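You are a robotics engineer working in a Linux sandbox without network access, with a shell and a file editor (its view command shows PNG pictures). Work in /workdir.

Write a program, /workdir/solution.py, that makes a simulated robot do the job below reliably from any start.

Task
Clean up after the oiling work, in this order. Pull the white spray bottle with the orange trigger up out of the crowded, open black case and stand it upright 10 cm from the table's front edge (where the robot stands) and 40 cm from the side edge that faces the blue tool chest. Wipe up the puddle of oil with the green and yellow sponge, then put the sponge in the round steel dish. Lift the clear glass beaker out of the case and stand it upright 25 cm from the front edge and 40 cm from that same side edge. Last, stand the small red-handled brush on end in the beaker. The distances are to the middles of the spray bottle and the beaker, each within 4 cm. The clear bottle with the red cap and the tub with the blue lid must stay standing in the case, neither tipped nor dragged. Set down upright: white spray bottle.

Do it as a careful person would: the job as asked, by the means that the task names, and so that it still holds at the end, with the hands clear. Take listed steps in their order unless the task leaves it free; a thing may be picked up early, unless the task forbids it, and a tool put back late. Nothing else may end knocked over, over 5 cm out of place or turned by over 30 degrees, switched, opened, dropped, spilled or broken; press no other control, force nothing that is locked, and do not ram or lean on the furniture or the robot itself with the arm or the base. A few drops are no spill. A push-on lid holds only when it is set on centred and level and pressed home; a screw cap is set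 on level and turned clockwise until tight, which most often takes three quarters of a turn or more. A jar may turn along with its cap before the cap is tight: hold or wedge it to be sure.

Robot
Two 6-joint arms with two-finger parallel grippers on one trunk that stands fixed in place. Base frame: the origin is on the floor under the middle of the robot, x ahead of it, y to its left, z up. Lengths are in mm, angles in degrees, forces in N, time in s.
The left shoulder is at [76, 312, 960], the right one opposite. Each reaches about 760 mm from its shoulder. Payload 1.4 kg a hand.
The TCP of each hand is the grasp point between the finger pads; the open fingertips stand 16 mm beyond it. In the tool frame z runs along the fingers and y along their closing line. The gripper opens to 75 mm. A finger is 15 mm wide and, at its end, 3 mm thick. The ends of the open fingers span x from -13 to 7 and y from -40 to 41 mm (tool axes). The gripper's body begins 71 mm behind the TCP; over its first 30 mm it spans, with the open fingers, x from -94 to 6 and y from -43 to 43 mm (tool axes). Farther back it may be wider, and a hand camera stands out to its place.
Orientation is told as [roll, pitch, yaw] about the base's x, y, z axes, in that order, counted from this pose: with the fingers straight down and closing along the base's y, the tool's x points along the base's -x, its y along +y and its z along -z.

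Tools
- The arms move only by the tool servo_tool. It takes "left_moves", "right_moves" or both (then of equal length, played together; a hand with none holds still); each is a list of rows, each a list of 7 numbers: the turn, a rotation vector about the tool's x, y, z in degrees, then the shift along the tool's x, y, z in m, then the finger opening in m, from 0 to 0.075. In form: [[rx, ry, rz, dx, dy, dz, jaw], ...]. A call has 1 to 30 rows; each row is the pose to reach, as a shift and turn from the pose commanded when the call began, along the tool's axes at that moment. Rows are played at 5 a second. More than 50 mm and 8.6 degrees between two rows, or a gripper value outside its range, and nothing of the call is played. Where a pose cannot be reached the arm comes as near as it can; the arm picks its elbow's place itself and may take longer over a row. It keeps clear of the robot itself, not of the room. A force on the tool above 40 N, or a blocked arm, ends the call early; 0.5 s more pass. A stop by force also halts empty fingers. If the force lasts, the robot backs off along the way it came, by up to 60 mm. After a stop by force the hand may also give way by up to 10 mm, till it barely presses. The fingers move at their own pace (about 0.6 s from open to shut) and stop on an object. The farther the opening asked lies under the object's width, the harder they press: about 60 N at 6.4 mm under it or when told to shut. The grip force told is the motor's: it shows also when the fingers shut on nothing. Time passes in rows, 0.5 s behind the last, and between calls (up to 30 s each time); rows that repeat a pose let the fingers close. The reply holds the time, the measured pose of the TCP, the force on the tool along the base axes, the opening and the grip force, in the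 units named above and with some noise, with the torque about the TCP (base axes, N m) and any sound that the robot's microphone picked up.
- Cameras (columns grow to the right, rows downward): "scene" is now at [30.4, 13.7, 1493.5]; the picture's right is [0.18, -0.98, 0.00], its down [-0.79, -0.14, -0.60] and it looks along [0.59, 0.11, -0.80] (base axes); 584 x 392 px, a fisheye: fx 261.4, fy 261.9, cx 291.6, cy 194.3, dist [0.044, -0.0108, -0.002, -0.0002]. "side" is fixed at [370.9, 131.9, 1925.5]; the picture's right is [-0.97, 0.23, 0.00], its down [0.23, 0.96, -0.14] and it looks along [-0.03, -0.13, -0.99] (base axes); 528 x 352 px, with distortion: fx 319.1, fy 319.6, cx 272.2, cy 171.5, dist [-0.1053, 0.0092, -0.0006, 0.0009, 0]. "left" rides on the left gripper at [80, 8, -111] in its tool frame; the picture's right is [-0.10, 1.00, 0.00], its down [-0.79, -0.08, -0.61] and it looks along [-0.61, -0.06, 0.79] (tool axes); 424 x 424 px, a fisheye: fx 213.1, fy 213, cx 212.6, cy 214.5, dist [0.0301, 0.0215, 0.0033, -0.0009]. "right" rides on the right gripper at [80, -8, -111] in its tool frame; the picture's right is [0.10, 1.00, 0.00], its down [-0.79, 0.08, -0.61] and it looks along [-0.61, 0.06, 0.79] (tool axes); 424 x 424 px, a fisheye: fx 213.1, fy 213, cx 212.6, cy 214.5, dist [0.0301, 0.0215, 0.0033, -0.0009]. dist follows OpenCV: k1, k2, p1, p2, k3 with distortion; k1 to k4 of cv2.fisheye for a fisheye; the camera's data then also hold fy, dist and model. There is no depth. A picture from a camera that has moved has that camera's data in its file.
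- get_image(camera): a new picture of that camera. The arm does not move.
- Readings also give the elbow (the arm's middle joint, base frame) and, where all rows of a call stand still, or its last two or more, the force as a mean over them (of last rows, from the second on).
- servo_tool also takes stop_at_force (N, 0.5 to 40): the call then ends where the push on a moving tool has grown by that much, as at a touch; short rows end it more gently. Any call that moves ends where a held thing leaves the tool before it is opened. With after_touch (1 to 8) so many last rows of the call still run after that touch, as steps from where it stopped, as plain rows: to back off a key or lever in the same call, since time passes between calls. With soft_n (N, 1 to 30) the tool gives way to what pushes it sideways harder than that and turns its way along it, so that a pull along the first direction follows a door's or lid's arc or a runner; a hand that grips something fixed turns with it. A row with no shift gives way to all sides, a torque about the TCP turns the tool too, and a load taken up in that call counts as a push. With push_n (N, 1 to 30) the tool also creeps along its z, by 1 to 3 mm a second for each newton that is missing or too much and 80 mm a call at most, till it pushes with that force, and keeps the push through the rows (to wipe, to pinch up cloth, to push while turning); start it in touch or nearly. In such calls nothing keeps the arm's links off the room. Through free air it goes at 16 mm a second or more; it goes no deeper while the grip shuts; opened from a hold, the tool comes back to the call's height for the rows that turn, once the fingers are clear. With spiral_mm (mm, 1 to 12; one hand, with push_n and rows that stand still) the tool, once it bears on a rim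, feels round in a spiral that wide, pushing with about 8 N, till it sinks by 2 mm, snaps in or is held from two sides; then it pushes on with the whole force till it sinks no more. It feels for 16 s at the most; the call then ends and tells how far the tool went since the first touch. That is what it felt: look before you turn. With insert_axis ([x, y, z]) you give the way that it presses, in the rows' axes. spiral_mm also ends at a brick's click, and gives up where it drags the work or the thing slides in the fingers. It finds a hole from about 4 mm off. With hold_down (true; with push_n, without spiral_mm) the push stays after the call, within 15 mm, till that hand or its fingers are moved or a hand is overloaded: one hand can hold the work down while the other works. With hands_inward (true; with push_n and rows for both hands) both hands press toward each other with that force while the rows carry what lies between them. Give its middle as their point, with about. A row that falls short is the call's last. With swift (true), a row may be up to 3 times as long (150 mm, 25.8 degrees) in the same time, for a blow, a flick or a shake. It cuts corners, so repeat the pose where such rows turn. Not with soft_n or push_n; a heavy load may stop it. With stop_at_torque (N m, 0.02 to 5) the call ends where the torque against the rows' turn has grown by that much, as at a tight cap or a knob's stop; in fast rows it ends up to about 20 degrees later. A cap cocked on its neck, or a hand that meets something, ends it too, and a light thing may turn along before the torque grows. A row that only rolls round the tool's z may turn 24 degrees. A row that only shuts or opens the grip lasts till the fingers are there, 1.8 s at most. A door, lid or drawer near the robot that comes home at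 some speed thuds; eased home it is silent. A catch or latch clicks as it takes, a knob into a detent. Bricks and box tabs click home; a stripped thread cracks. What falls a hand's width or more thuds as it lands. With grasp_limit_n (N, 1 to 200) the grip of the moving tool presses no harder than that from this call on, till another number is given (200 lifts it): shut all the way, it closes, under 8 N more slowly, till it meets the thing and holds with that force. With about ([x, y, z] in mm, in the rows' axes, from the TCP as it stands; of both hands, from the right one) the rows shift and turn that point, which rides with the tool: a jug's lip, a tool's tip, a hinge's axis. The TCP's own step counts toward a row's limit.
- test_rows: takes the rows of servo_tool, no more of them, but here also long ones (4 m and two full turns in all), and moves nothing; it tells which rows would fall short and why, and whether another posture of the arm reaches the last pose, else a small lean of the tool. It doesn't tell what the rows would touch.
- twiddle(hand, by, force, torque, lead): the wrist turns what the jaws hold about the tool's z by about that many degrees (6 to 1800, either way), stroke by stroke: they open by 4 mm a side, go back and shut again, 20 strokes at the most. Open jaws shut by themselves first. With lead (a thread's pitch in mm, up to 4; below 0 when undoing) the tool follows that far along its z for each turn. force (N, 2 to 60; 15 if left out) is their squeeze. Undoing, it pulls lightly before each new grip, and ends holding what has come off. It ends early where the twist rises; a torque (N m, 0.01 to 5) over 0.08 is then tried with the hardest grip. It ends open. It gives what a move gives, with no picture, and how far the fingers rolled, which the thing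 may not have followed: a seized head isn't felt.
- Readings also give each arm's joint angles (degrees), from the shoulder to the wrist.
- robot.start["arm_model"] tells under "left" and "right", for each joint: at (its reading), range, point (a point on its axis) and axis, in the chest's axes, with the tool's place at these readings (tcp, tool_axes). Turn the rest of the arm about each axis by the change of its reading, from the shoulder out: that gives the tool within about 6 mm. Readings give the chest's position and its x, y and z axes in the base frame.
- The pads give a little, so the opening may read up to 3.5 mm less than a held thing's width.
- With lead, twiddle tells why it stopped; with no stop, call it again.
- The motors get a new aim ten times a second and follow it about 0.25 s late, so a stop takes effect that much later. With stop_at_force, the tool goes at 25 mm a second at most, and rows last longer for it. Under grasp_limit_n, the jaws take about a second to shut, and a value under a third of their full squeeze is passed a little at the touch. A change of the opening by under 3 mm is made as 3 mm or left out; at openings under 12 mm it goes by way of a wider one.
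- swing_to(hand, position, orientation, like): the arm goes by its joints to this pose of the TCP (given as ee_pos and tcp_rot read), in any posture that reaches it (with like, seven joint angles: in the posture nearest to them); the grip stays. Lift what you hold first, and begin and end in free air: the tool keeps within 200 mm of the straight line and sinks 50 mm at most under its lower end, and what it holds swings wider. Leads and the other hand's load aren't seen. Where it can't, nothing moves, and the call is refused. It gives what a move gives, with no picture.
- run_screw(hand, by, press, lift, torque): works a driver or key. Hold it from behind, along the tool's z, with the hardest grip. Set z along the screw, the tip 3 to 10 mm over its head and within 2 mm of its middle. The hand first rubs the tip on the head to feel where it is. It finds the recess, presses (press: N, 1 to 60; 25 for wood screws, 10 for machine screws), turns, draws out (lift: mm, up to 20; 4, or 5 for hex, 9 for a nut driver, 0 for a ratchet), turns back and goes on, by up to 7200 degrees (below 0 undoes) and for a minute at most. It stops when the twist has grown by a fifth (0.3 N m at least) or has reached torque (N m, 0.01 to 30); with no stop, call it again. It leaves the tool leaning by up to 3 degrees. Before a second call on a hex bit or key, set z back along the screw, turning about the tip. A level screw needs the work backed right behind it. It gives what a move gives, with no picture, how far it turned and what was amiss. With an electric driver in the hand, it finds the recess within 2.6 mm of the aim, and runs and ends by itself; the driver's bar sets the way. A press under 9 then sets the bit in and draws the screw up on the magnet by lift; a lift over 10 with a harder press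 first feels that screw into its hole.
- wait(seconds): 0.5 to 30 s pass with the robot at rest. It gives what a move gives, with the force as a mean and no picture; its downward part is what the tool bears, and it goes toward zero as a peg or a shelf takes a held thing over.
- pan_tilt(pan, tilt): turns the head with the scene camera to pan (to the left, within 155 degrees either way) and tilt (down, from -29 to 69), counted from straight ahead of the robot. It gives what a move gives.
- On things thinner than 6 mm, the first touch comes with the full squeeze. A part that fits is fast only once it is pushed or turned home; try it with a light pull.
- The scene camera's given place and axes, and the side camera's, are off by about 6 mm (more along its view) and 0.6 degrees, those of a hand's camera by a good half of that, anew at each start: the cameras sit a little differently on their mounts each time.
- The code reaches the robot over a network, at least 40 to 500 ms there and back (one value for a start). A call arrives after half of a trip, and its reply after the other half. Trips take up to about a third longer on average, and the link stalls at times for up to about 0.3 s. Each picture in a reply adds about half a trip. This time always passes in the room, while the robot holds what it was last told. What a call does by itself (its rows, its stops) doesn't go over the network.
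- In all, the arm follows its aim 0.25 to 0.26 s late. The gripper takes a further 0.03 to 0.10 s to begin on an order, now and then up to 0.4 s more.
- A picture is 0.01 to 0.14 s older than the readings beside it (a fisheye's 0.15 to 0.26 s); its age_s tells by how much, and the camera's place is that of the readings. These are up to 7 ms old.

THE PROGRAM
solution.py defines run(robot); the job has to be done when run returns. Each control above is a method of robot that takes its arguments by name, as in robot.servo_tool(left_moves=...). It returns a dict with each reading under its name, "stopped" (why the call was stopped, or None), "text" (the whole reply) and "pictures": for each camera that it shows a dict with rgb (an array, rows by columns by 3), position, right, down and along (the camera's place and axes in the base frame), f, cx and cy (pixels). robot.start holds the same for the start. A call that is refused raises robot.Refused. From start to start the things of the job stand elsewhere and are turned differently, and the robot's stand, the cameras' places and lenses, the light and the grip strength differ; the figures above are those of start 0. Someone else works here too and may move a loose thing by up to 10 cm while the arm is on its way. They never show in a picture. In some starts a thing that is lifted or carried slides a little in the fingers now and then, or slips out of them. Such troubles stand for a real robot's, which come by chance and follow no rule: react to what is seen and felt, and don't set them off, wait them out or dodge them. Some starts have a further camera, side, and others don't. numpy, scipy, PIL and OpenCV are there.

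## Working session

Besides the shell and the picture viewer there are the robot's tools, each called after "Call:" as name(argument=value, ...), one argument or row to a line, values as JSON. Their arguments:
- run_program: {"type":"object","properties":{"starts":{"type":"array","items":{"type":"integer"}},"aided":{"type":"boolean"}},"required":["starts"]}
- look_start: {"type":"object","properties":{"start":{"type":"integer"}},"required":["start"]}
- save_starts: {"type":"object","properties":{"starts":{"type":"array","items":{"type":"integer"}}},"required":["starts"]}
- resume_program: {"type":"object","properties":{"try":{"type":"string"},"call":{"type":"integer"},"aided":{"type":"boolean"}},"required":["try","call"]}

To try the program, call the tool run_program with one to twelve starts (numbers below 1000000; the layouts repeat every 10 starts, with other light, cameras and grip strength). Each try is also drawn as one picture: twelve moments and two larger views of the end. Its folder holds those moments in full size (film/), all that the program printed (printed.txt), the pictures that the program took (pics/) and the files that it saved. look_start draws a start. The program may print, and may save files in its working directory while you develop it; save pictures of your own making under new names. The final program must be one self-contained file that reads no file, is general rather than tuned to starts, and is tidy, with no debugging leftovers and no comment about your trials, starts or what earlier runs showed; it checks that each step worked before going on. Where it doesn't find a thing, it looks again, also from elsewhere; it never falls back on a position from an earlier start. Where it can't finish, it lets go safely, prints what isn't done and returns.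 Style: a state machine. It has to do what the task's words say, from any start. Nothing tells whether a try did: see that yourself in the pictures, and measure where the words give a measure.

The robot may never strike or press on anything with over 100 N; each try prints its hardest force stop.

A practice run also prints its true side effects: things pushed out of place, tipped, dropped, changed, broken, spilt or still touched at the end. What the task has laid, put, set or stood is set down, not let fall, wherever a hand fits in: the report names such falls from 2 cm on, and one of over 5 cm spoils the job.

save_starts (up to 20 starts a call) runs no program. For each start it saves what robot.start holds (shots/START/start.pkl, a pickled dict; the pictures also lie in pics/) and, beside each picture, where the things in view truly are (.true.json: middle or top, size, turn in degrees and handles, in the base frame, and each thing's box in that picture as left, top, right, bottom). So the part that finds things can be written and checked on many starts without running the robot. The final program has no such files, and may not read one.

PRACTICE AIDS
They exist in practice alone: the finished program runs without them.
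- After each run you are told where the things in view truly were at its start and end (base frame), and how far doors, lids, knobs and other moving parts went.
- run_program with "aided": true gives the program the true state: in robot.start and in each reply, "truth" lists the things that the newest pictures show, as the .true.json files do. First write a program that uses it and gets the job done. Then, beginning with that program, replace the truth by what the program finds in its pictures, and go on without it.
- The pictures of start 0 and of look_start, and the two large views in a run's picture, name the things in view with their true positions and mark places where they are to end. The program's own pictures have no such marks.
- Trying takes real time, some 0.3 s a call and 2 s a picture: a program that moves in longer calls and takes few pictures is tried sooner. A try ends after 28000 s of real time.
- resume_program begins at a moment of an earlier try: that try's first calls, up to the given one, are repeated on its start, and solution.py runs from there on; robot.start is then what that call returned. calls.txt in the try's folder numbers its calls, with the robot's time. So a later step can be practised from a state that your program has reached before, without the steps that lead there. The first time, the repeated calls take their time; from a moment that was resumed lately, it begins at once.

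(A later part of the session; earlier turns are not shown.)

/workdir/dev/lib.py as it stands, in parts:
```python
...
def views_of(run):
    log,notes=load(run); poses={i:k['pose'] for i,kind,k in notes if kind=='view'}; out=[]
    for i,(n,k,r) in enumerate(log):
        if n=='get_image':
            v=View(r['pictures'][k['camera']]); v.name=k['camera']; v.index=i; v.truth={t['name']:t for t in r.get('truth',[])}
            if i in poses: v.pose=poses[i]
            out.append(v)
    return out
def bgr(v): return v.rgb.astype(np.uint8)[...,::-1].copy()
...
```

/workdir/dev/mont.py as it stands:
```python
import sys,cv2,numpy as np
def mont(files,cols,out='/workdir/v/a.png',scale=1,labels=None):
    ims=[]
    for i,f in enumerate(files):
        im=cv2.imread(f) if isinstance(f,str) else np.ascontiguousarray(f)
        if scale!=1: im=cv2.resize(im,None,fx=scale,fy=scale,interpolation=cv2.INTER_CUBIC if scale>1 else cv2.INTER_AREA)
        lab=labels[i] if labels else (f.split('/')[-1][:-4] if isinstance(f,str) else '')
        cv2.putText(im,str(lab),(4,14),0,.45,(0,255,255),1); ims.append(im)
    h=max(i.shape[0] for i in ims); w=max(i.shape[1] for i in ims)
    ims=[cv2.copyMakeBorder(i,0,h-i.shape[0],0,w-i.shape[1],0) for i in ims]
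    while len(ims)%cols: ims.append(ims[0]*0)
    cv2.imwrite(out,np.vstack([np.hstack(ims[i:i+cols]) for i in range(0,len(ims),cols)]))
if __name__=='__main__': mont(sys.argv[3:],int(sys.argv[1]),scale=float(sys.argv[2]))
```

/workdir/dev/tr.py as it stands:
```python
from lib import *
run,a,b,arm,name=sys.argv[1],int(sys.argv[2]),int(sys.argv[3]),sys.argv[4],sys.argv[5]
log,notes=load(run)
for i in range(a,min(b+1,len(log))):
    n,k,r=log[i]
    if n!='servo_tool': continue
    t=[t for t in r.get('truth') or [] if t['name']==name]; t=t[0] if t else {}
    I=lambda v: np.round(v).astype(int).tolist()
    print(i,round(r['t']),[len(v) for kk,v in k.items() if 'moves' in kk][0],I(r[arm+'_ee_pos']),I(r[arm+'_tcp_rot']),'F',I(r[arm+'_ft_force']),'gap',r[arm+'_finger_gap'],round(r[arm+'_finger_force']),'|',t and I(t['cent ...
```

Call:
run_program(
  starts=[120,121,122,123,124,125,126,127,128,129,136,146],
  aided=true,
)

```text
start 120: the program ran to its end; ended at 447 s after 252 calls; force stops 0; side effects: none; picture: runs/021_start120/film.png
truly, at the start (base frame, mm): degreaser bottle middle [400.0, 293.0, 855.0], turned -90.0 degrees; table front top [450.0, 584.0, 740.0], turned -90.0 degrees; white spirit bottle middle [477.0, 355.0, 864.0], turned -90.0 degrees; grease tub middle [403.0, 388.0, 766.0], turned -90.0 degrees; sponge middle [415.0, -268.0, 756.0]; parts dish middle [664.0, -245.0, 761.0], turned -85.0 degrees; measuring beaker middle [476.0, 242.0, 790.0], turned -90.0 degrees; grease brush middle [535.0, -56.0, 746.0], turned 100.0 degrees; degreaser bottle trigger middle [400.0, 324.0, 923.0], turned to -0.0 degrees (shut 0.0, open 20.0); lid middle [477.0, 355.0, 978.0], turned -90.0 degrees; zip slider middle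 [343.0, 415.0, 765.0], slid to 197.0 (shut 0.0, open 197.0); grease lid middle [403.0, 388.0, 788.0], turned -90.0 degrees; zip case middle [440.0, 310.0, 754.0], turned 0.0 degrees
truly, at the end (base frame, mm): degreaser bottle middle [395.0, 99.0, 852.0], turned -74.0 degrees; table front top [450.0, 584.0, 740.0], turned -90.0 degrees; white spirit bottle middle [477.0, 355.0, 864.0], turned -90.0 degrees; grease tub middle [403.0, 388.0, 766.0], turned -90.0 degrees; sponge middle [667.0, -247.0, 770.0]; parts dish middle [664.0, -245.0, 761.0], turned -85.0 degrees; measuring beaker middle [553.0, 98.0, 787.0], turned -102.0 degrees; grease brush middle [562.0, 95.0, 827.0], turned 90.0 degrees; lid middle [477.0, 355.0, 978.0], turned -90.0 degrees; grease lid middle [403.0, 388.0, 788.0], turned -90.0 degrees
truly, parts that move: degreaser bottle trigger turns from 0 (shut) to 20 (open) degrees: -0 at the start, -0 to -0 on the way, -0 at the end; zip slider slides from 0 (shut) to 197 (open) mm: 197 at the start, 197 to 197 on the way, 197 at the end; case lid turns from 0 (shut) to 170 (open) degrees: 170 at the start, 170 to 170 on the way, 170 at the end; cut-off lever turns from 0 (shut) to 26 (open) degrees: -0 at the start, -0 to -0 on the way, -0 at the end

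start 121: the program ran to its end; ended at 505 s after 279 calls; force stops 0; side effects: none; picture: runs/021_start121/film.png
truly, at the start (base frame, mm): degreaser bottle middle [350.0, 243.0, 855.0], turned -90.0 degrees; table front top [400.0, 534.0, 740.0], turned -90.0 degrees; white spirit bottle middle [427.0, 305.0, 864.0], turned -90.0 degrees; grease tub middle [353.0, 338.0, 766.0], turned -90.0 degrees; sponge middle [406.0, -257.0, 756.0]; parts dish middle [640.0, -282.0, 761.0], turned -103.0 degrees; measuring beaker middle [426.0, 192.0, 790.0], turned -90.0 degrees; grease brush middle [506.0, -118.0, 746.0], turned 7.0 degrees; lid middle [427.0, 305.0, 978.0], turned -90.0 degrees; degreaser bottle trigger middle [350.0, 274.0, 923.0], turned to -0.0 degrees (shut 0.0, open 20.0); zip slider middle [293.0, 365.0, 765.0], slid to 197.0 (shut 0.0, open 197.0); grease lid middle [353.0, 338.0, 788.0], turned -90.0 degrees; zip case middle [390.0, 260.0, 754.0], turned 0.0 degrees
truly, at the end (base frame, mm): degreaser bottle middle [348.0, 39.0, 852.0], turned -90.0 degrees; table front top [400.0, 534.0, 740.0], turned -90.0 degrees; white spirit bottle middle [427.0, 305.0, 864.0], turned -90.0 degrees; grease tub middle [353.0, 338.0, 766.0], turned -90.0 degrees; sponge middle [644.0, -283.0, 770.0]; parts dish middle [640.0, -282.0, 761.0], turned -103.0 degrees; measuring beaker middle [501.0, 36.0, 787.0], turned -104.0 degrees; grease brush middle [502.0, 35.0, 827.0], turned 106.0 degrees; lid middle [427.0, 305.0, 978.0], turned -90.0 degrees; grease lid middle [353.0, 338.0, 788.0], turned -90.0 degrees
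truly, parts that move: degreaser bottle trigger turns from 0 (shut) to 20 (open) degrees: -0 at the start, -0 to -0 on the way, -0 at the end; zip slider slides from 0 (shut) to 197 (open) mm: 197 at the start, 197 to 197 on the way, 197 at the end; case lid turns from 0 (shut) to 170 (open) degrees: 170 at the start, 170 to 170 on the way, 170 at the end; cut-off lever turns from 0 (shut) to 26 (open) degrees: -0 at the start, -0 to -0 on the way, -0 at the end; parts scale tare button slides from 0 (shut) to 2 (open) mm: -0 at the start, -0 to -0 on the way, -0 at the end

start 122: the program ran to its end; ended at 590 s after 301 calls; force stops 0; side effects: none; picture: runs/021_start122/film.png
truly, at the start (base frame, mm): degreaser bottle middle [350.0, 243.0, 855.0], turned -90.0 degrees; table front top [400.0, 534.0, 740.0], turned -90.0 degrees; white spirit bottle middle [426.0, 305.0, 864.0], turned -90.0 degrees; grease tub middle [353.0, 338.0, 766.0], turned -90.0 degrees; sponge middle [335.0, -306.0, 756.0]; parts dish middle [546.0, -290.0, 761.0], turned -79.0 degrees; measuring beaker middle [426.0, 192.0, 790.0], turned -90.0 degrees; grease brush middle [516.0, -104.0, 746.0], turned -26.0 degrees; lid middle [426.0, 305.0, 978.0], turned -90.0 degrees; degreaser bottle trigger middle [350.0, 274.0, 923.0], turned to -0.0 degrees (shut 0.0, open 20.0); grease lid middle [353.0, 338.0, 788.0], turned -90.0 degrees; zip slider middle [293.0, 365.0, 765.0], slid to 197.0 (shut 0.0, open 197.0); zip case middle [390.0, 260.0, 754.0], turned 0.0 degrees; case lid middle [572.0, 260.0, 774.0], turned to 170.0 degrees (shut 0.0, open 170.0)
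truly, at the end (base frame, mm): degreaser bottle middle [348.0, 46.0, 853.0], turned -90.0 degrees; table front top [400.0, 534.0, 740.0], turned -90.0 degrees; white spirit bottle middle [426.0, 305.0, 864.0], turned -90.0 degrees; grease tub middle [353.0, 338.0, 766.0], turned -90.0 degrees; sponge middle [541.0, -288.0, 770.0]; parts dish middle [546.0, -290.0, 761.0], turned -79.0 degrees; measuring beaker middle [505.0, 40.0, 787.0], turned -165.0 degrees; grease brush middle [507.0, 41.0, 827.0], turned 60.0 degrees; lid middle [426.0, 305.0, 978.0], turned -90.0 degrees; grease lid middle [353.0, 338.0, 788.0], turned -90.0 degrees
truly, parts that move: degreaser bottle trigger turns from 0 (shut) to 20 (open) degrees: -0 at the start, -0 to -0 on the way, -0 at the end; zip slider slides from 0 (shut) to 197 (open) mm: 197 at the start, 197 to 197 on the way, 197 at the end; case lid turns from 0 (shut) to 170 (open) degrees: 170 at the start, 170 to 170 on the way, 170 at the end; cut-off lever turns from 0 (shut) to 26 (open) degrees: -0 at the start, -0 to -0 on the way, -0 at the end

start 123: the program ran to its end; ended at 529 s after 290 calls; force stops 0; side effects: none; picture: runs/021_start123/film.png
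truly, at the start (base frame, mm): degreaser bottle middle [350.0, 243.0, 855.0], turned -90.0 degrees; table front top [400.0, 534.0, 740.0], turned -90.0 degrees; white spirit bottle middle [427.0, 305.0, 864.0], turned -90.0 degrees; grease tub middle [353.0, 338.0, 766.0], turned -90.0 degrees; sponge middle [362.0, -302.0, 756.0]; parts dish middle [554.0, -263.0, 761.0], turned 174.0 degrees; measuring beaker middle [434.0, 215.0, 790.0], turned 176.0 degrees; grease brush middle [507.0, -74.0, 746.0], turned 158.0 degrees; degreaser bottle trigger middle [350.0, 274.0, 923.0], turned to -0.0 degrees (shut 0.0, open 20.0); lid middle [427.0, 305.0, 978.0], turned -90.0 degrees; grease lid middle [353.0, 338.0, 788.0], turned -90.0 degrees; zip case middle [390.0, 260.0, 754.0], turned 0.0 degrees; zip slider middle [293.0, 365.0, 765.0], slid to 197.0 (shut 0.0, open 197.0); case lid middle [572.0, 260.0, 774.0], turned to 170.0 degrees (shut 0.0, open 170.0)
truly, at the end (base frame, mm): degreaser bottle middle [347.0, 49.0, 852.0], turned -90.0 degrees; table front top [400.0, 534.0, 740.0], turned -90.0 degrees; white spirit bottle middle [427.0, 305.0, 864.0], turned -90.0 degrees; grease tub middle [353.0, 338.0, 766.0], turned -90.0 degrees; sponge middle [556.0, -265.0, 770.0]; parts dish middle [554.0, -263.0, 761.0], turned 174.0 degrees; measuring beaker middle [501.0, 36.0, 787.0], turned 115.0 degrees; grease brush middle [507.0, 39.0, 827.0], turned 76.0 degrees; lid middle [427.0, 305.0, 978.0], turned -90.0 degrees; grease lid middle [353.0, 338.0, 788.0], turned -90.0 degrees
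truly, parts that move: degreaser bottle trigger turns from 0 (shut) to 20 (open) degrees: -0 at the start, -0 to -0 on the way, -0 at the end; zip slider slides from 0 (shut) to 197 (open) mm: 197 at the start, 197 to 197 on the way, 197 at the end; case lid turns from 0 (shut) to 170 (open) degrees: 170 at the start, 170 to 170 on the way, 170 at the end; cut-off lever turns from 0 (shut) to 26 (open) degrees: -0 at the start, -0 to -0 on the way, -0 at the end

start 124: the program ran to its end; ended at 588 s after 356 calls; force stops 0; side effects: none; picture: runs/021_start124/film.png
truly, at the start (base frame, mm): degreaser bottle middle [400.0, 243.0, 855.0], turned -90.0 degrees; table front top [450.0, 534.0, 740.0], turned -90.0 degrees; white spirit bottle middle [476.0, 305.0, 864.0], turned -90.0 degrees; grease tub middle [403.0, 338.0, 766.0], turned -90.0 degrees; sponge middle [349.0, -253.0, 756.0]; parts dish middle [620.0, -199.0, 761.0], turned -162.0 degrees; measuring beaker middle [476.0, 192.0, 790.0], turned -90.0 degrees; grease brush middle [557.0, -68.0, 746.0], turned 4.0 degrees; degreaser bottle trigger middle [400.0, 274.0, 923.0], turned to -0.0 degrees (shut 0.0, open 20.0); lid middle [476.0, 305.0, 978.0], turned -90.0 degrees; zip slider middle [343.0, 365.0, 765.0], slid to 197.0 (shut 0.0, open 197.0); grease lid middle [403.0, 338.0, 788.0], turned -90.0 degrees; zip case middle [440.0, 260.0, 754.0], turned 0.0 degrees; cut-off brake middle [718.0, -58.0, 756.0], turned -90.0 degrees; cut-off lever middle [770.0, -131.0, 750.0], turned to -0.0 degrees (shut 0.0, open 26.0)
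truly, at the end (base frame, mm): degreaser bottle middle [399.0, 50.0, 852.0], turned -76.0 degrees; table front top [450.0, 534.0, 740.0], turned -90.0 degrees; white spirit bottle middle [476.0, 305.0, 864.0], turned -90.0 degrees; grease tub middle [403.0, 338.0, 766.0], turned -90.0 degrees; sponge middle [621.0, -200.0, 770.0]; parts dish middle [620.0, -199.0, 761.0], turned -162.0 degrees; measuring beaker middle [552.0, 43.0, 787.0], turned -122.0 degrees; grease brush middle [554.0, 42.0, 827.0], turned 75.0 degrees; lid middle [476.0, 305.0, 978.0], turned -90.0 degrees; grease lid middle [403.0, 338.0, 788.0], turned -90.0 degrees
truly, parts that move: degreaser bottle trigger turns from 0 (shut) to 20 (open) degrees: -0 at the start, -0 to -0 on the way, -0 at the end; zip slider slides from 0 (shut) to 197 (open) mm: 197 at the start, 197 to 197 on the way, 197 at the end; cut-off lever turns from 0 (shut) to 26 (open) degrees: -0 at the start, -0 to -0 on the way, -0 at the end; case lid turns from 0 (shut) to 170 (open) degrees: 170 at the start, 170 to 170 on the way, 170 at the end

start 125: the program ran to its end; ended at 742 s after 454 calls; force stops 0; side effects: none; picture: runs/021_start125/film.png
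truly, at the start (base frame, mm): degreaser bottle middle [400.0, 243.0, 855.0], turned -90.0 degrees; table front top [450.0, 534.0, 740.0], turned -90.0 degrees; white spirit bottle middle [477.0, 305.0, 864.0], turned -90.0 degrees; grease tub middle [403.0, 338.0, 766.0], turned -90.0 degrees; sponge middle [470.0, -262.0, 756.0]; parts dish middle [612.0, -302.0, 761.0], turned 180.0 degrees; measuring beaker middle [476.0, 192.0, 790.0], turned -90.0 degrees; grease brush middle [542.0, -54.0, 746.0], turned 9.0 degrees; degreaser bottle trigger middle [400.0, 274.0, 923.0], turned to -0.0 degrees (shut 0.0, open 20.0); lid middle [477.0, 305.0, 978.0], turned -90.0 degrees; grease lid middle [403.0, 338.0, 788.0], turned -90.0 degrees; zip case middle [440.0, 260.0, 754.0], turned 0.0 degrees; zip slider middle [343.0, 365.0, 765.0], slid to 197.0 (shut 0.0, open 197.0)
truly, at the end (base frame, mm): degreaser bottle middle [398.0, 47.0, 852.0], turned -59.0 degrees; table front top [450.0, 534.0, 740.0], turned -90.0 degrees; white spirit bottle middle [477.0, 305.0, 864.0], turned -90.0 degrees; grease tub middle [403.0, 338.0, 766.0], turned -90.0 degrees; sponge middle [616.0, -303.0, 770.0]; parts dish middle [612.0, -302.0, 761.0], turned 180.0 degrees; measuring beaker middle [553.0, 43.0, 787.0], turned -112.0 degrees; grease brush middle [557.0, 42.0, 827.0], turned 59.0 degrees; lid middle [477.0, 305.0, 978.0], turned -90.0 degrees; grease lid middle [403.0, 338.0, 788.0], turned -90.0 degrees
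truly, parts that move: degreaser bottle trigger turns from 0 (shut) to 20 (open) degrees: -0 at the start, -0 to -0 on the way, -0 at the end; zip slider slides from 0 (shut) to 197 (open) mm: 197 at the start, 197 to 197 on the way, 197 at the end; case lid turns from 0 (shut) to 170 (open) degrees: 170 at the start, 170 to 170 on the way, 170 at the end; cut-off lever turns from 0 (shut) to 26 (open) degrees: -0 at the start, -0 to -0 on the way, -0 at the end
Trying to stand the brush in the beaker: a move of the right arm was stopped: stopped in row 5 (right hand): the held thing left the tool; the commanded pose is now the measured one.

start 126: the program ran to its end; ended at 656 s after 326 calls; force stops 0; side effects: none; picture: runs/021_start126/film.png
truly, at the start (base frame, mm): degreaser bottle middle [400.0, 193.0, 855.0], turned -90.0 degrees; table front top [450.0, 484.0, 740.0], turned -90.0 degrees; white spirit bottle middle [477.0, 255.0, 864.0], turned -90.0 degrees; grease tub middle [403.0, 288.0, 766.0], turned -90.0 degrees; sponge middle [440.0, -303.0, 756.0]; parts dish middle [735.0, -331.0, 761.0], turned -2.0 degrees; measuring beaker middle [487.0, 117.0, 790.0], turned 86.0 degrees; grease brush middle [545.0, -140.0, 746.0], turned -16.0 degrees; degreaser bottle trigger middle [400.0, 224.0, 923.0], turned to -0.0 degrees (shut 0.0, open 20.0); lid middle [477.0, 255.0, 978.0], turned -90.0 degrees; zip slider middle [343.0, 315.0, 765.0], slid to 197.0 (shut 0.0, open 197.0); grease lid middle [403.0, 288.0, 788.0], turned -90.0 degrees; zip case middle [440.0, 210.0, 754.0], turned 0.0 degrees
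truly, at the end (base frame, mm): degreaser bottle middle [396.0, -5.0, 852.0], turned -75.0 degrees; table front top [450.0, 484.0, 740.0], turned -90.0 degrees; white spirit bottle middle [477.0, 255.0, 864.0], turned -90.0 degrees; grease tub middle [403.0, 288.0, 766.0], turned -90.0 degrees; sponge middle [734.0, -331.0, 770.0]; parts dish middle [734.0, -332.0, 761.0], turned -4.0 degrees; measuring beaker middle [551.0, -11.0, 787.0], turned 78.0 degrees; grease brush middle [555.0, -9.0, 827.0], turned 89.0 degrees; lid middle [477.0, 255.0, 978.0], turned -90.0 degrees
truly, parts that move: degreaser bottle trigger turns from 0 (shut) to 20 (open) degrees: -0 at the start, -0 to -0 on the way, -0 at the end; zip slider slides from 0 (shut) to 197 (open) mm: 197 at the start, 197 to 197 on the way, 197 at the end; case lid turns from 0 (shut) to 170 (open) degrees: 170 at the start, 170 to 170 on the way, 170 at the end; cut-off lever turns from 0 (shut) to 26 (open) degrees: -0 at the start, -0 to -0 on the way, -0 at the end

start 127: the program ran to its end; ended at 603 s after 312 calls; force stops 0; side effects: beaker tipped; beaker was dropped, not set down; measuring beaker was let fall 8 cm into its place; picture: runs/021_start127/film.png
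truly, at the start (base frame, mm): degreaser bottle middle [450.0, 243.0, 855.0], turned -90.0 degrees; table front top [500.0, 534.0, 740.0], turned -90.0 degrees; white spirit bottle middle [527.0, 305.0, 864.0], turned -90.0 degrees; grease tub middle [453.0, 338.0, 766.0], turned -90.0 degrees; sponge middle [484.0, -319.0, 756.0]; parts dish middle [654.0, -268.0, 761.0], turned 106.0 degrees; measuring beaker middle [526.0, 192.0, 790.0], turned -90.0 degrees; grease brush middle [596.0, -112.0, 746.0], turned -157.0 degrees; degreaser bottle trigger middle [450.0, 274.0, 923.0], turned to -0.0 degrees (shut 0.0, open 20.0); lid middle [527.0, 305.0, 978.0], turned -90.0 degrees; zip slider middle [393.0, 365.0, 765.0], slid to 197.0 (shut 0.0, open 197.0); grease lid middle [453.0, 338.0, 788.0], turned -90.0 degrees; zip case middle [490.0, 260.0, 754.0], turned 0.0 degrees
truly, at the end (base frame, mm): degreaser bottle middle [447.0, 48.0, 852.0], turned -75.0 degrees; table front top [500.0, 534.0, 740.0], turned -90.0 degrees; white spirit bottle middle [527.0, 305.0, 864.0], turned -90.0 degrees; grease tub middle [453.0, 338.0, 766.0], turned -90.0 degrees; sponge middle [661.0, -270.0, 770.0]; parts dish middle [654.0, -268.0, 761.0], turned 106.0 degrees; measuring beaker middle [461.0, 189.0, 778.0], turned -155.0 degrees; grease brush middle [605.0, -112.0, 746.0], turned -141.0 degrees; lid middle [527.0, 305.0, 978.0], turned -90.0 degrees
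truly, parts that move: degreaser bottle trigger turns from 0 (shut) to 20 (open) degrees: -0 at the start, -0 to -0 on the way, -0 at the end; zip slider slides from 0 (shut) to 197 (open) mm: 197 at the start, 197 to 197 on the way, 197 at the end; case lid turns from 0 (shut) to 170 (open) degrees: 170 at the start, 170 to 170 on the way, 170 at the end; cut-off lever turns from 0 (shut) to 26 (open) degrees: -0 at the start, -0 to -0 on the way, -0 at the end; parts scale tare button slides from 0 (shut) to 2 (open) mm: -0 at the start, -0 to -0 on the way, -0 at the end; minus key slides from 0 (shut) to 2 (open) mm: -0 at the start, -0 to -0 on the way, -0 at the end; plus key slides from 0 (shut) to 2 (open) mm: -0 at the start, -0 to -0 on the way, -0 at the end
Trying to stand the beaker at its place: a move of the left arm was stopped: stopped in row 6 (left hand): the held thing left the tool; the commanded pose is now the measured one.
Trying to stand the beaker at its place: the beaker is nowhere in sight.
Trying to stand the beaker at its place: the beaker is nowhere in sight.
Trying to stand the beaker at its place: the beaker is nowhere in sight.
Trying to stand the beaker at its place: the beaker is not where it was.
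Trying to stand the beaker at its place: the beaker is nowhere in sight.
Not done: stand the beaker at its place.
Not done: stand the brush in the beaker.
Not done: check that all of it still holds.

start 128: the program ran to its end; ended at 515 s after 319 calls; force stops 0; side effects: none; picture: runs/021_start128/film.png
truly, at the start (base frame, mm): degreaser bottle middle [400.0, 243.0, 855.0], turned -90.0 degrees; table front top [450.0, 534.0, 740.0], turned -90.0 degrees; white spirit bottle middle [476.0, 305.0, 864.0], turned -90.0 degrees; grease tub middle [403.0, 338.0, 766.0], turned -90.0 degrees; sponge middle [339.0, -263.0, 756.0]; parts dish middle [702.0, -284.0, 761.0], turned -176.0 degrees; measuring beaker middle [476.0, 192.0, 790.0], turned -90.0 degrees; grease brush middle [549.0, -159.0, 746.0], turned -96.0 degrees; degreaser bottle trigger middle [400.0, 274.0, 923.0], turned to -0.0 degrees (shut 0.0, open 20.0); lid middle [476.0, 305.0, 978.0], turned -90.0 degrees; zip slider middle [343.0, 365.0, 765.0], slid to 197.0 (shut 0.0, open 197.0); grease lid middle [403.0, 338.0, 788.0], turned -90.0 degrees; zip case middle [440.0, 260.0, 754.0], turned 0.0 degrees
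truly, at the end (base frame, mm): degreaser bottle middle [393.0, 47.0, 852.0], turned -60.0 degrees; table front top [450.0, 534.0, 740.0], turned -90.0 degrees; white spirit bottle middle [476.0, 305.0, 864.0], turned -90.0 degrees; grease tub middle [403.0, 338.0, 766.0], turned -90.0 degrees; sponge middle [698.0, -285.0, 770.0]; parts dish middle [702.0, -284.0, 761.0], turned -176.0 degrees; measuring beaker middle [555.0, 38.0, 787.0], turned -109.0 degrees; grease brush middle [560.0, 34.0, 827.0], turned 91.0 degrees; lid middle [476.0, 305.0, 978.0], turned -90.0 degrees; grease lid middle [403.0, 338.0, 788.0], turned -90.0 degrees
truly, parts that move: degreaser bottle trigger turns from 0 (shut) to 20 (open) degrees: -0 at the start, -0 to -0 on the way, -0 at the end; zip slider slides from 0 (shut) to 197 (open) mm: 197 at the start, 197 to 197 on the way, 197 at the end; case lid turns from 0 (shut) to 170 (open) degrees: 170 at the start, 170 to 170 on the way, 170 at the end; cut-off lever turns from 0 (shut) to 26 (open) degrees: -0 at the start, -0 to -0 on the way, -0 at the end; parts scale tare button slides from 0 (shut) to 2 (open) mm: -0 at the start, -0 to -0 on the way, -0 at the end

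start 129: the program ran to its end; ended at 708 s after 392 calls; force stops 0; side effects: none; picture: runs/021_start129/film.png
truly, at the start (base frame, mm): degreaser bottle middle [350.0, 293.0, 855.0], turned -90.0 degrees; table front top [400.0, 584.0, 740.0], turned -90.0 degrees; white spirit bottle middle [426.0, 355.0, 864.0], turned -90.0 degrees; grease tub middle [353.0, 388.0, 766.0], turned -90.0 degrees; sponge middle [413.0, -269.0, 756.0]; parts dish middle [553.0, -175.0, 761.0], turned 91.0 degrees; measuring beaker middle [426.0, 242.0, 790.0], turned -90.0 degrees; grease brush middle [494.0, -35.0, 746.0], turned 160.0 degrees; degreaser bottle trigger middle [350.0, 324.0, 923.0], turned to -0.0 degrees (shut 0.0, open 20.0); lid middle [426.0, 355.0, 978.0], turned -90.0 degrees; zip case middle [390.0, 310.0, 754.0], turned 0.0 degrees; grease lid middle [353.0, 388.0, 788.0], turned -90.0 degrees; zip slider middle [293.0, 415.0, 765.0], slid to 197.0 (shut 0.0, open 197.0); cut-off lever middle [720.0, -81.0, 750.0], turned to -0.0 degrees (shut 0.0, open 26.0); cut-off brake middle [668.0, -8.0, 756.0], turned -90.0 degrees
truly, at the end (base frame, mm): degreaser bottle middle [350.0, 86.0, 852.0], turned -136.0 degrees; table front top [400.0, 584.0, 740.0], turned -90.0 degrees; white spirit bottle middle [426.0, 355.0, 864.0], turned -90.0 degrees; grease tub middle [353.0, 388.0, 766.0], turned -90.0 degrees; sponge middle [552.0, -177.0, 770.0]; parts dish middle [553.0, -175.0, 761.0], turned 91.0 degrees; measuring beaker middle [498.0, 78.0, 787.0], turned -118.0 degrees; grease brush middle [501.0, 76.0, 827.0], turned 74.0 degrees; lid middle [426.0, 355.0, 978.0], turned -90.0 degrees; grease lid middle [353.0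, 388.0, 788.0], turned -90.0 degrees
truly, parts that move: degreaser bottle trigger turns from 0 (shut) to 20 (open) degrees: -0 at the start, -0 to -0 on the way, -0 at the end; zip slider slides from 0 (shut) to 197 (open) mm: 197 at the start, 197 to 197 on the way, 197 at the end; cut-off lever turns from 0 (shut) to 26 (open) degrees: -0 at the start, -0 to -0 on the way, -0 at the end; case lid turns from 0 (shut) to 170 (open) degrees: 170 at the start, 170 to 170 on the way, 170 at the end; plus key slides from 0 (shut) to 2 (open) mm: -0 at the start, -0 to -0 on the way, -0 at the end; power key slides from 0 (shut) to 2 (open) mm: -0 at the start, -0 to -0 on the way, -0 at the end; minus key slides from 0 (shut) to 2 (open) mm: -0 at the start, -0 to -0 on the way, -0 at the end; parts scale tare button slides from 0 (shut) to 2 (open) mm: -0 at the start, -0 to -0 on the way, -0 at the end
Trying to stand the spray bottle at its place: the spray bottle is not between the fingers.
Trying to stand the spray bottle at its place: the spray bottle is not between the fingers.
Trying to stand the spray bottle at its place: the spray bottle is not between the fingers.

start 136: the program ran to its end; ended at 641 s after 351 calls; force stops 0; side effects: none; picture: runs/021_start136/film.png
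truly, at the start (base frame, mm): degreaser bottle middle [400.0, 193.0, 855.0], turned -90.0 degrees; table front top [450.0, 484.0, 740.0], turned -90.0 degrees; white spirit bottle middle [477.0, 255.0, 864.0], turned -90.0 degrees; grease tub middle [403.0, 288.0, 766.0], turned -90.0 degrees; sponge middle [440.0, -303.0, 756.0]; parts dish middle [735.0, -331.0, 761.0], turned -2.0 degrees; measuring beaker middle [487.0, 117.0, 790.0], turned 86.0 degrees; grease brush middle [545.0, -140.0, 746.0], turned -16.0 degrees; degreaser bottle trigger middle [400.0, 224.0, 923.0], turned to -0.0 degrees (shut 0.0, open 20.0); lid middle [477.0, 255.0, 978.0], turned -90.0 degrees; grease lid middle [403.0, 288.0, 788.0], turned -90.0 degrees; zip slider middle [343.0, 315.0, 765.0], slid to 197.0 (shut 0.0, open 197.0); zip case middle [440.0, 210.0, 754.0], turned 0.0 degrees; case lid middle [622.0, 210.0, 774.0], turned to 170.0 degrees (shut 0.0, open 170.0)
truly, at the end (base frame, mm): degreaser bottle middle [398.0, 3.0, 852.0], turned -75.0 degrees; table front top [450.0, 484.0, 740.0], turned -90.0 degrees; white spirit bottle middle [477.0, 255.0, 864.0], turned -90.0 degrees; grease tub middle [403.0, 288.0, 766.0], turned -90.0 degrees; sponge middle [729.0, -333.0, 770.0]; parts dish middle [735.0, -331.0, 761.0], turned -2.0 degrees; measuring beaker middle [552.0, -8.0, 787.0], turned 46.0 degrees; grease brush middle [557.0, -10.0, 827.0], turned 75.0 degrees; lid middle [477.0, 255.0, 978.0], turned -90.0 degrees
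truly, parts that move: degreaser bottle trigger turns from 0 (shut) to 20 (open) degrees: -0 at the start, -0 to -0 on the way, -0 at the end; zip slider slides from 0 (shut) to 197 (open) mm: 197 at the start, 197 to 197 on the way, 197 at the end; case lid turns from 0 (shut) to 170 (open) degrees: 170 at the start, 170 to 170 on the way, 170 at the end; cut-off lever turns from 0 (shut) to 26 (open) degrees: -0 at the start, -0 to -0 on the way, -0 at the end; parts scale tare button slides from 0 (shut) to 2 (open) mm: -0 at the start, -0 to -0 on the way, -0 at the end

start 146: the program ran to its end; ended at 558 s after 328 calls; force stops 0; side effects: none; picture: runs/021_start146/film.png
truly, at the start (base frame, mm): degreaser bottle middle [400.0, 193.0, 855.0], turned -90.0 degrees; table front top [450.0, 484.0, 740.0], turned -90.0 degrees; white spirit bottle middle [477.0, 255.0, 864.0], turned -90.0 degrees; grease tub middle [403.0, 288.0, 766.0], turned -90.0 degrees; sponge middle [440.0, -303.0, 756.0]; parts dish middle [735.0, -331.0, 761.0], turned -2.0 degrees; measuring beaker middle [487.0, 117.0, 790.0], turned 86.0 degrees; grease brush middle [545.0, -140.0, 746.0], turned -16.0 degrees; degreaser bottle trigger middle [400.0, 224.0, 923.0], turned to -0.0 degrees (shut 0.0, open 20.0); lid middle [477.0, 255.0, 978.0], turned -90.0 degrees; grease lid middle [403.0, 288.0, 788.0], turned -90.0 degrees; zip slider middle [343.0, 315.0, 765.0], slid to 197.0 (shut 0.0, open 197.0); zip case middle [440.0, 210.0, 754.0], turned 0.0 degrees; case lid middle [622.0, 210.0, 774.0], turned to 170.0 degrees (shut 0.0, open 170.0)
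truly, at the end (base frame, mm): degreaser bottle middle [402.0, 2.0, 852.0], turned -75.0 degrees; table front top [450.0, 484.0, 740.0], turned -90.0 degrees; white spirit bottle middle [477.0, 255.0, 864.0], turned -90.0 degrees; grease tub middle [403.0, 288.0, 766.0], turned -90.0 degrees; sponge middle [725.0, -331.0, 770.0]; parts dish middle [734.0, -331.0, 761.0], turned -1.0 degrees; measuring beaker middle [552.0, -2.0, 787.0], turned 53.0 degrees; grease brush middle [553.0, 16.0, 818.0], turned -91.0 degrees; lid middle [477.0, 255.0, 978.0], turned -90.0 degrees
truly, parts that move: degreaser bottle trigger turns from 0 (shut) to 20 (open) degrees: -0 at the start, -0 to -0 on the way, -0 at the end; zip slider slides from 0 (shut) to 197 (open) mm: 197 at the start, 197 to 197 on the way, 197 at the end; case lid turns from 0 (shut) to 170 (open) degrees: 170 at the start, 170 to 170 on the way, 170 at the end; cut-off lever turns from 0 (shut) to 26 (open) degrees: -0 at the start, -0 to -0 on the way, -0 at the end; parts scale tare button slides from 0 (shut) to 2 (open) mm: -0 at the start, -0 to -0 on the way, -0 at the end
```

```bash
cd /workdir && export OMP_NUM_THREADS=1 OPENBLAS_NUM_THREADS=1 && sed -n '/STATE BEAKER/,$p' runs/021_start127/debug.txt | head -24 | cut -c1-170; n=$(grep TROUBLE runs/021_start127/debug.txt | head -1 | cut -d' ' -f1); python3 dev/tr.py 021_start127 $((n-10)) $((n+2)) left 'measuring beaker'; echo; grep -v -E ' way ' runs/021_start129/debug.txt | sed -n '1,/STATE WIPE/p' | cut -c1-150 | sed -n '10,70p'
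```

```text
166 STATE BEAKER 287
166 way 0 len 710 lack 0.0 gap 48.5 margin 16.2
167 way 1 len 636 lack 0.0 gap 36.4 margin 6.7
170 left look True [74.5  0.3 36.8] jump [-0.3 -0.   0.1  0.2 -0.9 -0.3]
170 sight beaker 0.54 [526.8 194.9] 0.0 err [ 0.8 -4.5 -0. ]
170 grip beaker 0.44 1.1 [ -0.6   0.7   0.4 -26.5   0.6   0.7  -0.4 -21.6  -0.5   0.   -0.9  86.9]
170 way 0 len 127 lack 1.1 gap 20.4 margin 13.0
173 left look True [59.2  1.9 14.3] jump [ 0.1  0.1 -0.  -0.6 -0.6 -0.6]
173 sight beaker 0.54 [527.8 195.3] 0.0 err [ 1.8 -4.1 -0. ]
177 left look False [41.5  8.   8.1] jump [-0.  0.  0. -0. -0.  0.]
177 sight beaker 0.56 [527. 197.] 0.0 err [ 1.1 -2.3 -0. ]
187 settled [ 0.1  0.3  0.1 -1.2  0.2 -1.5] [ 0.5  0.9 -2.6]
188 shut [ 0.  -0.1  0.1 -0.1 -0.   0.6] [ 1.3 -0.1  0.8] 5.1 30.3
191 goal beaker 0.61
191 way 2 len 188 lack 5.5 gap 22.2 margin 5.9
192 TROUBLE a move of the left arm was stopped: stopped in row 6 (left hand): the held thing left the tool; the commanded pose is now the measured one 
192 STATE RECOVER 338
199 STATE BEAKER 349
199 way 0 len 96 lack 0.0 gap 50.1 margin 14.1
202 left look True [81.2  0.7 36.5] jump [-0.  -0.  -0.1 -0.3 -0.6 -0.2]
202 sight beaker 0.38 [459.1 195.2] 0.0 err [-3.7  0.2 -0. ]
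202 way 0 len 118 lack 0.0 gap 33.1 margin 22.8
206 left look True [75.5  0.4 39.6] jump [-0.  -0.   0.1 -0.1  0.2  0.2]
206 sight beaker 0.28 [461.7 189.5] 0.0 err [-1.1 -5.5 -0. ]
182 321 3 [498, 168, 840] [0, -31, -44] F [0, 0, 1] gap 35.8 0 | [526, 192, 790] -90.0 0 [743.0, 838.0]  
183 322 3 [499, 168, 828] [-1, -30, -44] F [0, 0, 1] gap 35.8 0 | [526, 192, 790] -90.0 0 [743.0, 838.0]  
184 323 2 [498, 168, 826] [-1, -30, -44] F [3, 0, 1] gap 35.8 0 | [526, 192, 790] -90.0 0 [743.0, 838.0]  
185 325 2 [497, 168, 824] [0, -30, -44] F [-1, 0, 0] gap 35.8 0 | [526, 192, 790] -90.0 0 [743.0, 838.0]  
186 326 2 [496, 167, 826] [-1, -30, -44] F [-1, 0, -2] gap 35.8 0 | [526, 192, 790] -90.0 0 [743.0, 838.0]  
187 327 2 [498, 168, 828] [0, -30, -44] F [0, 1, -3] gap 35.8 0 | [526, 192, 790] -90.0 0 [743.0, 838.0]  
188 330 5 [499, 168, 830] [0, -31, -44] F [1, 0, 1] gap 5.1 30 | [524, 194, 793] -85.0 4 [742.0, 844.0]  
189 332 3 [497, 168, 840] [-1, -30, -44] F [4, 0, -3] gap 4.2 27 | [522, 193, 797] -89.0 2 [747.0, 846.0]  
190 334 4 [498, 168, 857] [0, -30, -44] F [0, 0, -3] gap 4.2 26 | [523, 193, 813] -89.0 2 [764.0, 862.0]  
191 335 4 [498, 168, 875] [0, -31, -44] F [5, -2, -2] gap 4.2 27 | [524, 193, 831] -88.0 2 [781.0, 881.0]  
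192 338 15 [534, 110, 910] [1, -32, -49] F [0, 1, 0] gap 0.6 0 | [460, 189, 778] -155.0 90 [734.0, 821.0] stopped in row 6 (le 
193 340 5 [534, 110, 910] [1, -32, -49] F [0, 1, 0] gap 35.5 0 | [461, 189, 778] -155.0 89 [735.0, 820.0]  
194 342 3 [533, 110, 918] [1, -31, -49] F [-2, 0, -2] gap 35.5 0 | [461, 189, 778] -155.0 89 [735.0, 820.0]  

11 left look False [70.9 12.3 15.2] jump [0. 0. 0. 0. 0. 0.]
11 sight clear bottle 0.55 [434.3 474.2] 0.0 err [ -3.5 114.1   0. ]
11 sight spray bottle 0.76 [677.  440.1] 67.0 err [314.6 149.1 -23.5]
11 sight tub 0.54 [573.2 563.1] 0.0 err [208.7 170.6   0. ]
11 sight beaker 0.28 [709.3 417.4] 0.0 err [270.6 168.3  -0. ]
14 left look True [81.3  0.3 40.4] jump [ 2.  -4.3  3.2  9.5 33.6 20.3]
14 sight clear bottle 0.59 [425.7 382.4] 0.0 err [-12.1  22.3   0. ]
14 sight spray bottle 0.65 [700.1 401.4] 162.0 err [337.7 110.5  71. ]
14 sight tub 0.51 [533.3 309.8] 0.0 err [168.8 -82.7   0. ]
14 sight beaker 0.28 [487.5 361. ] 0.0 err [ 48.8 111.9  -0. ]
18 left look True [85.8  0.4 24.5] jump [ 0.1 -0.4 -0.2  2.1 -4.6 -3.9]
18 sight clear bottle 0.68 [444.5 375.5] 0.0 err [ 6.7 15.4  0. ]
18 sight spray bottle 0.6 [644.1 419.4] 173.0 err [281.8 128.4  82.5]
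18 sight tub 0.47 [597.5 312.8] 0.0 err [233.  -79.7   0. ]
18 sight beaker 0.28 [469.6 331.3] 0.0 err [30.9 82.2 -0. ]
21 left look False [68.1  6.   4.7] jump [ 0.  -0.1 -0.  -0.7 -0.7 -0.3]
21 sight clear bottle 0.65 [444.  375.4] 0.0 err [ 6.2 15.3  0. ]
21 sight spray bottle 0.6 [642.5 419.4] 172.0 err [280.1 128.5  81. ]
21 sight tub 0.47 [537.7 311.6] 0.0 err [173.2 -80.9   0. ]
21 sight beaker 0.28 [470.  332.5] 0.0 err [31.3 83.4 -0. ]
24 left look True [85.3  0.7 32.5] jump [0.1 0.1 0.1 0.6 1.6 0.4]
24 sight spray bottle 0.49 [826.7 438.3] 165.0 err [464.4 147.3  74.9]
28 left look True [89.   0.4 30.9] jump [ 0.  -0.1 -0.1  0.9 -0.8 -0.7]
28 sight spray bottle 0.51 [825.  433.3] -142.0 err [462.6 142.4 127.8]
30 sight spray bottle 0.82 [367.5 301.6] 86.0 err [ 5.1 10.7 -4.5]
33 left look True [85.2  0.3 57.8] jump [-0.1 -0.2 -0.1 -6.7  1.8 -0.5]
33 sight spray bottle 0.96 [371.2 305.5] 97.0 err [ 8.8 14.5  7. ]
35 left look True [80.1  0.5 32. ] jump [ 0.2  0.5  0.1 -3.5 -1.8 -1.6]
35 sight tub 0.97 [376.3 409.8] 0.0 err [11.8 17.3  0. ]
37 sight beaker 0.48 [442.7 255.1] 0.0 err [ 3.9  6.  -0. ]
40 left look True [85.8  0.5 45.1] jump [-0.1 -0.2  0.  -0.7 -3.4 -0.2]
40 sight beaker 0.52 [444.2 256.3] 0.0 err [ 5.4  7.2 -0. ]
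40 STATE SPRAY 96
43 left look True [85.5  0.2 59. ] jump [ 0.  -0.2 -0.1 -0.8  0.2  0.6]
43 sight spray bottle 0.96 [369.8 306.2] 88.0 err [ 7.4 15.2 -2. ]
43 grip spray bottle 0.28 0.55 [  1.   -0.   -0.2   3.9  -0.   -1.    0.   -0.   -0.2   0.   -1.  208.8]
45 left look True [77.2  0.7 36.9] jump [ 0.2 -0.1  0.3  0.8  1.   0.9]
45 sight spray bottle 0.94 [361.5 298.1] 89.0 err [-0.8  7.1 -1.2]
50 left look True [75.5  1.3 32.4] jump [ 0.  -0.1  0.1 -0.   0.1  0.8]
50 sight spray bottle 0.95 [360.5 297.3] 88.0 err [-1.8  6.3 -2.7]
56 settled [-0.   0.1 -0.2 -0.6  0.5 -2.1] [ 0.8 -0.1  0.6]
57 shut [-0.  -0.  -0.2 -0.3  0.5 -2.1] [-0.8  0.1  0.7] 32.2 57.9
57 TROUBLE the spray bottle is not between the fingers 
57 STATE RECOVER 125
62 STATE SPRAY 133
65 left look True [81.3  1.  48.1] jump [-0.1  0.1 -0.3 -0.8 -0.3 -0.2]
65 sight spray bottle 0.97 [368.7 302.5] 91.0 err [ 6.3 10.6  0.3]
65 grip spray bottle 0.23 0.48 [  1.   -0.   -0.2   3.9  -0.   -1.    0.   -0.   -0.2   0.   -1.  208.8]
68 left look True [76.6  1.1 35.7] jump [ 0.2 -0.1  0.2  0.5  0.6  0.7]
68 sight spray bottle 0.93 [361.4 301.3] 90.0 err [-1.   9.3 -0.5]
71 left look True [74.5  0.5 32. ] jump [-0.   0.   0.2  0.2  0.   0.3]
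71 sight spray bottle 0.96 [360.8 296.3] 88.0 err [-1.6  4.3 -2. ]
77 settled [ 0.   0.1  0.1 -0.3 -0.6 -0.3] [-1.4  1.7  0.2]
78 shut [ 0.1  0.   0.1  0.1 -0.7 -0.6] [1.7 0.3 2.9] 32.2 58.3
78 TROUBLE the spray bottle is not between the fingers 
78 STATE RECOVER 159
83 STATE SPRAY 168
86 left look True [81.5  0.4 47.7] jump [-0.1  0.1 -0.4 -0.3 -0.3 -0.6]
86 sight spray bottle 0.97 [368.3 302.5] 91.0 err [ 6.  11.6  0.3]
86 grip spray bottle 0.45 0.57 [  0.9  -0.   -0.3   3.8  -0.   -1.    0.   -0.   -0.3   0.   -0.9 209.1]
89 left look True [73.9  0.9 37.3] jump [ 0.1 -0.   0.   0.1  0.   0.3]
```

```bash
cd /workdir && export OMP_NUM_THREADS=1 OPENBLAS_NUM_THREADS=1 && grep -v -E ' way ' runs/021_start129/debug.txt | sed -n '1,/STATE WIPE/p' | cut -c1-150 | sed -n '1,9p;71,100p'; python3 - <<'E'
import sys; sys.path.insert(0,'/workdir/dev')
from lib import *
vs=views_of('021_start129')
ims=[bgr(v) for v in vs[:1]+vs[2:6]]; lab=[v.index for v in vs[:1]+vs[2:6]]
vs=[v for v in views_of('021_start127') if v.index in (177,202,206)]
ims+=[bgr(v) for v in vs]; lab+=['127:%d'%v.index for v in vs]
ims[0]=ims[0][:,80:504]
mont(ims,4,labels=lab)
E
```

```text
0 STATE SURVEY 0
7 sight case 0.78 [566.  458.1] -90.0 err [163.8 143.3 -90.5]
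7 sight clear bottle 0.87 [438.8 372.6] 0.0 err [ 1.1 12.5  0. ]
7 sight spray bottle 0.82 [367.5 301.4] 86.0 err [ 5.2 10.4 -4.6]
7 sight tub 0.86 [365. 409.] 0.0 err [ 0.5 16.5  0. ]
7 sight sponge 0.88 [ 432.6 -266.5] 59.0 err [ 2.5 -2.5  0. ]
7 sight brush 0.86 [517.4 -25.5] 161.0 err [8.3 3.8 0.3]
7 sight dish 0.74 [ 577.9 -167.7] 0.0 err [ 8.6  1.1 -0. ]
7 STATE SCAN_CASE 13
89 sight spray bottle 0.93 [361.5 294.1] 90.0 err [-0.9  3.1 -0.8]
93 left look True [72.   1.5 29.9] jump [ 0.  -0.   0.   0.4 -0.1  0. ]
93 sight spray bottle 0.94 [360.8 293.6] 90.0 err [-1.6  2.7 -0.9]
100 settled [-0.  -0.   0.1 -1.1  0.5  0.1] [-0.3 -0.9  2.1]
101 shut [-0.  -0.1  0.  -0.6 -0.2 -0.4] [-1.5 -0.1  2.1] 30.7 58.4
101 TROUBLE the spray bottle is not between the fingers 
101 STATE RECOVER 197
106 STATE SPRAY 205
108 left look True [81.6  0.8 47.4] jump [-0.   0.1 -0.1 -0.5  0.3 -0.4]
108 sight spray bottle 0.96 [370.2 301. ] 86.0 err [ 7.8 10.1 -4.6]
108 grip spray bottle 0.57 0.83 [ -1.    0.    0.2  -3.9   0.    1.    0.    0.   -0.2   0.   -1.  208.8]
111 left look True [81.3  0.7 33.4] jump [-0.2  0.1 -0.2  0.4 -1.6 -0.8]
111 sight spray bottle 0.94 [367.6 316. ] 91.0 err [ 5.2 25.   0.7]
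111 grip spray bottle 1.04 1.16 [  0.9  -0.    0.5   3.5  -0.   -1.   -0.   -0.    0.5   0.   -0.9 209.4]
116 left look True [84.8  0.5 46.9] jump [-0.3 -0.2 -0.1  2.7 -1.6 -2.2]
116 sight spray bottle 0.98 [363.7 302.4] 90.0 err [ 1.3 11.5 -0.8]
116 grip spray bottle 0.58 0.78 [  0.9  -0.    0.3   3.8  -0.   -1.   -0.   -0.    0.3   0.   -0.9 209.4]
119 left look True [82.8  0.4 39.2] jump [ 0.1 -0.  -0.   0.5 -0.4 -0.2]
119 sight spray bottle 0.99 [366.2 300.3] 93.0 err [3.8 9.3 2.5]
123 left look True [81.8  0.3 31. ] jump [-0.  -0.1  0.   0.6 -0.3 -0.4]
123 sight spray bottle 0.97 [362.8 301.3] 91.0 err [ 0.5 10.4  0.7]
130 settled [-0.   0.1 -0.  -0.   0.  -1.2] [ 0.  -0.2  1.5]
131 shut [ 0.5 -0.1 -0.2  0.7  1.6  0.7] [1.1 0.  2.5] 23.9 57.9
135 goal spray bottle 0.22
138 left look True [88.2  3.5 19. ] jump [ 0.  -0.  -0.  -0.3 -0.8 -0.1]
146 down 8.9 [ 0.  -0.3  0.   0.1 -0.2 -1.8] [ 0.2 -1.5  1.6]
153 left look True [77.6  1.1 27.1] jump [ 0.2 -0.2  0.1 -0.5 -0.7  0.1]
153 sight spray bottle 0.98 [358.2  92.2] 43.0 err [-1.2  6.3 -1.1]
153 STATE WIPE 286
```

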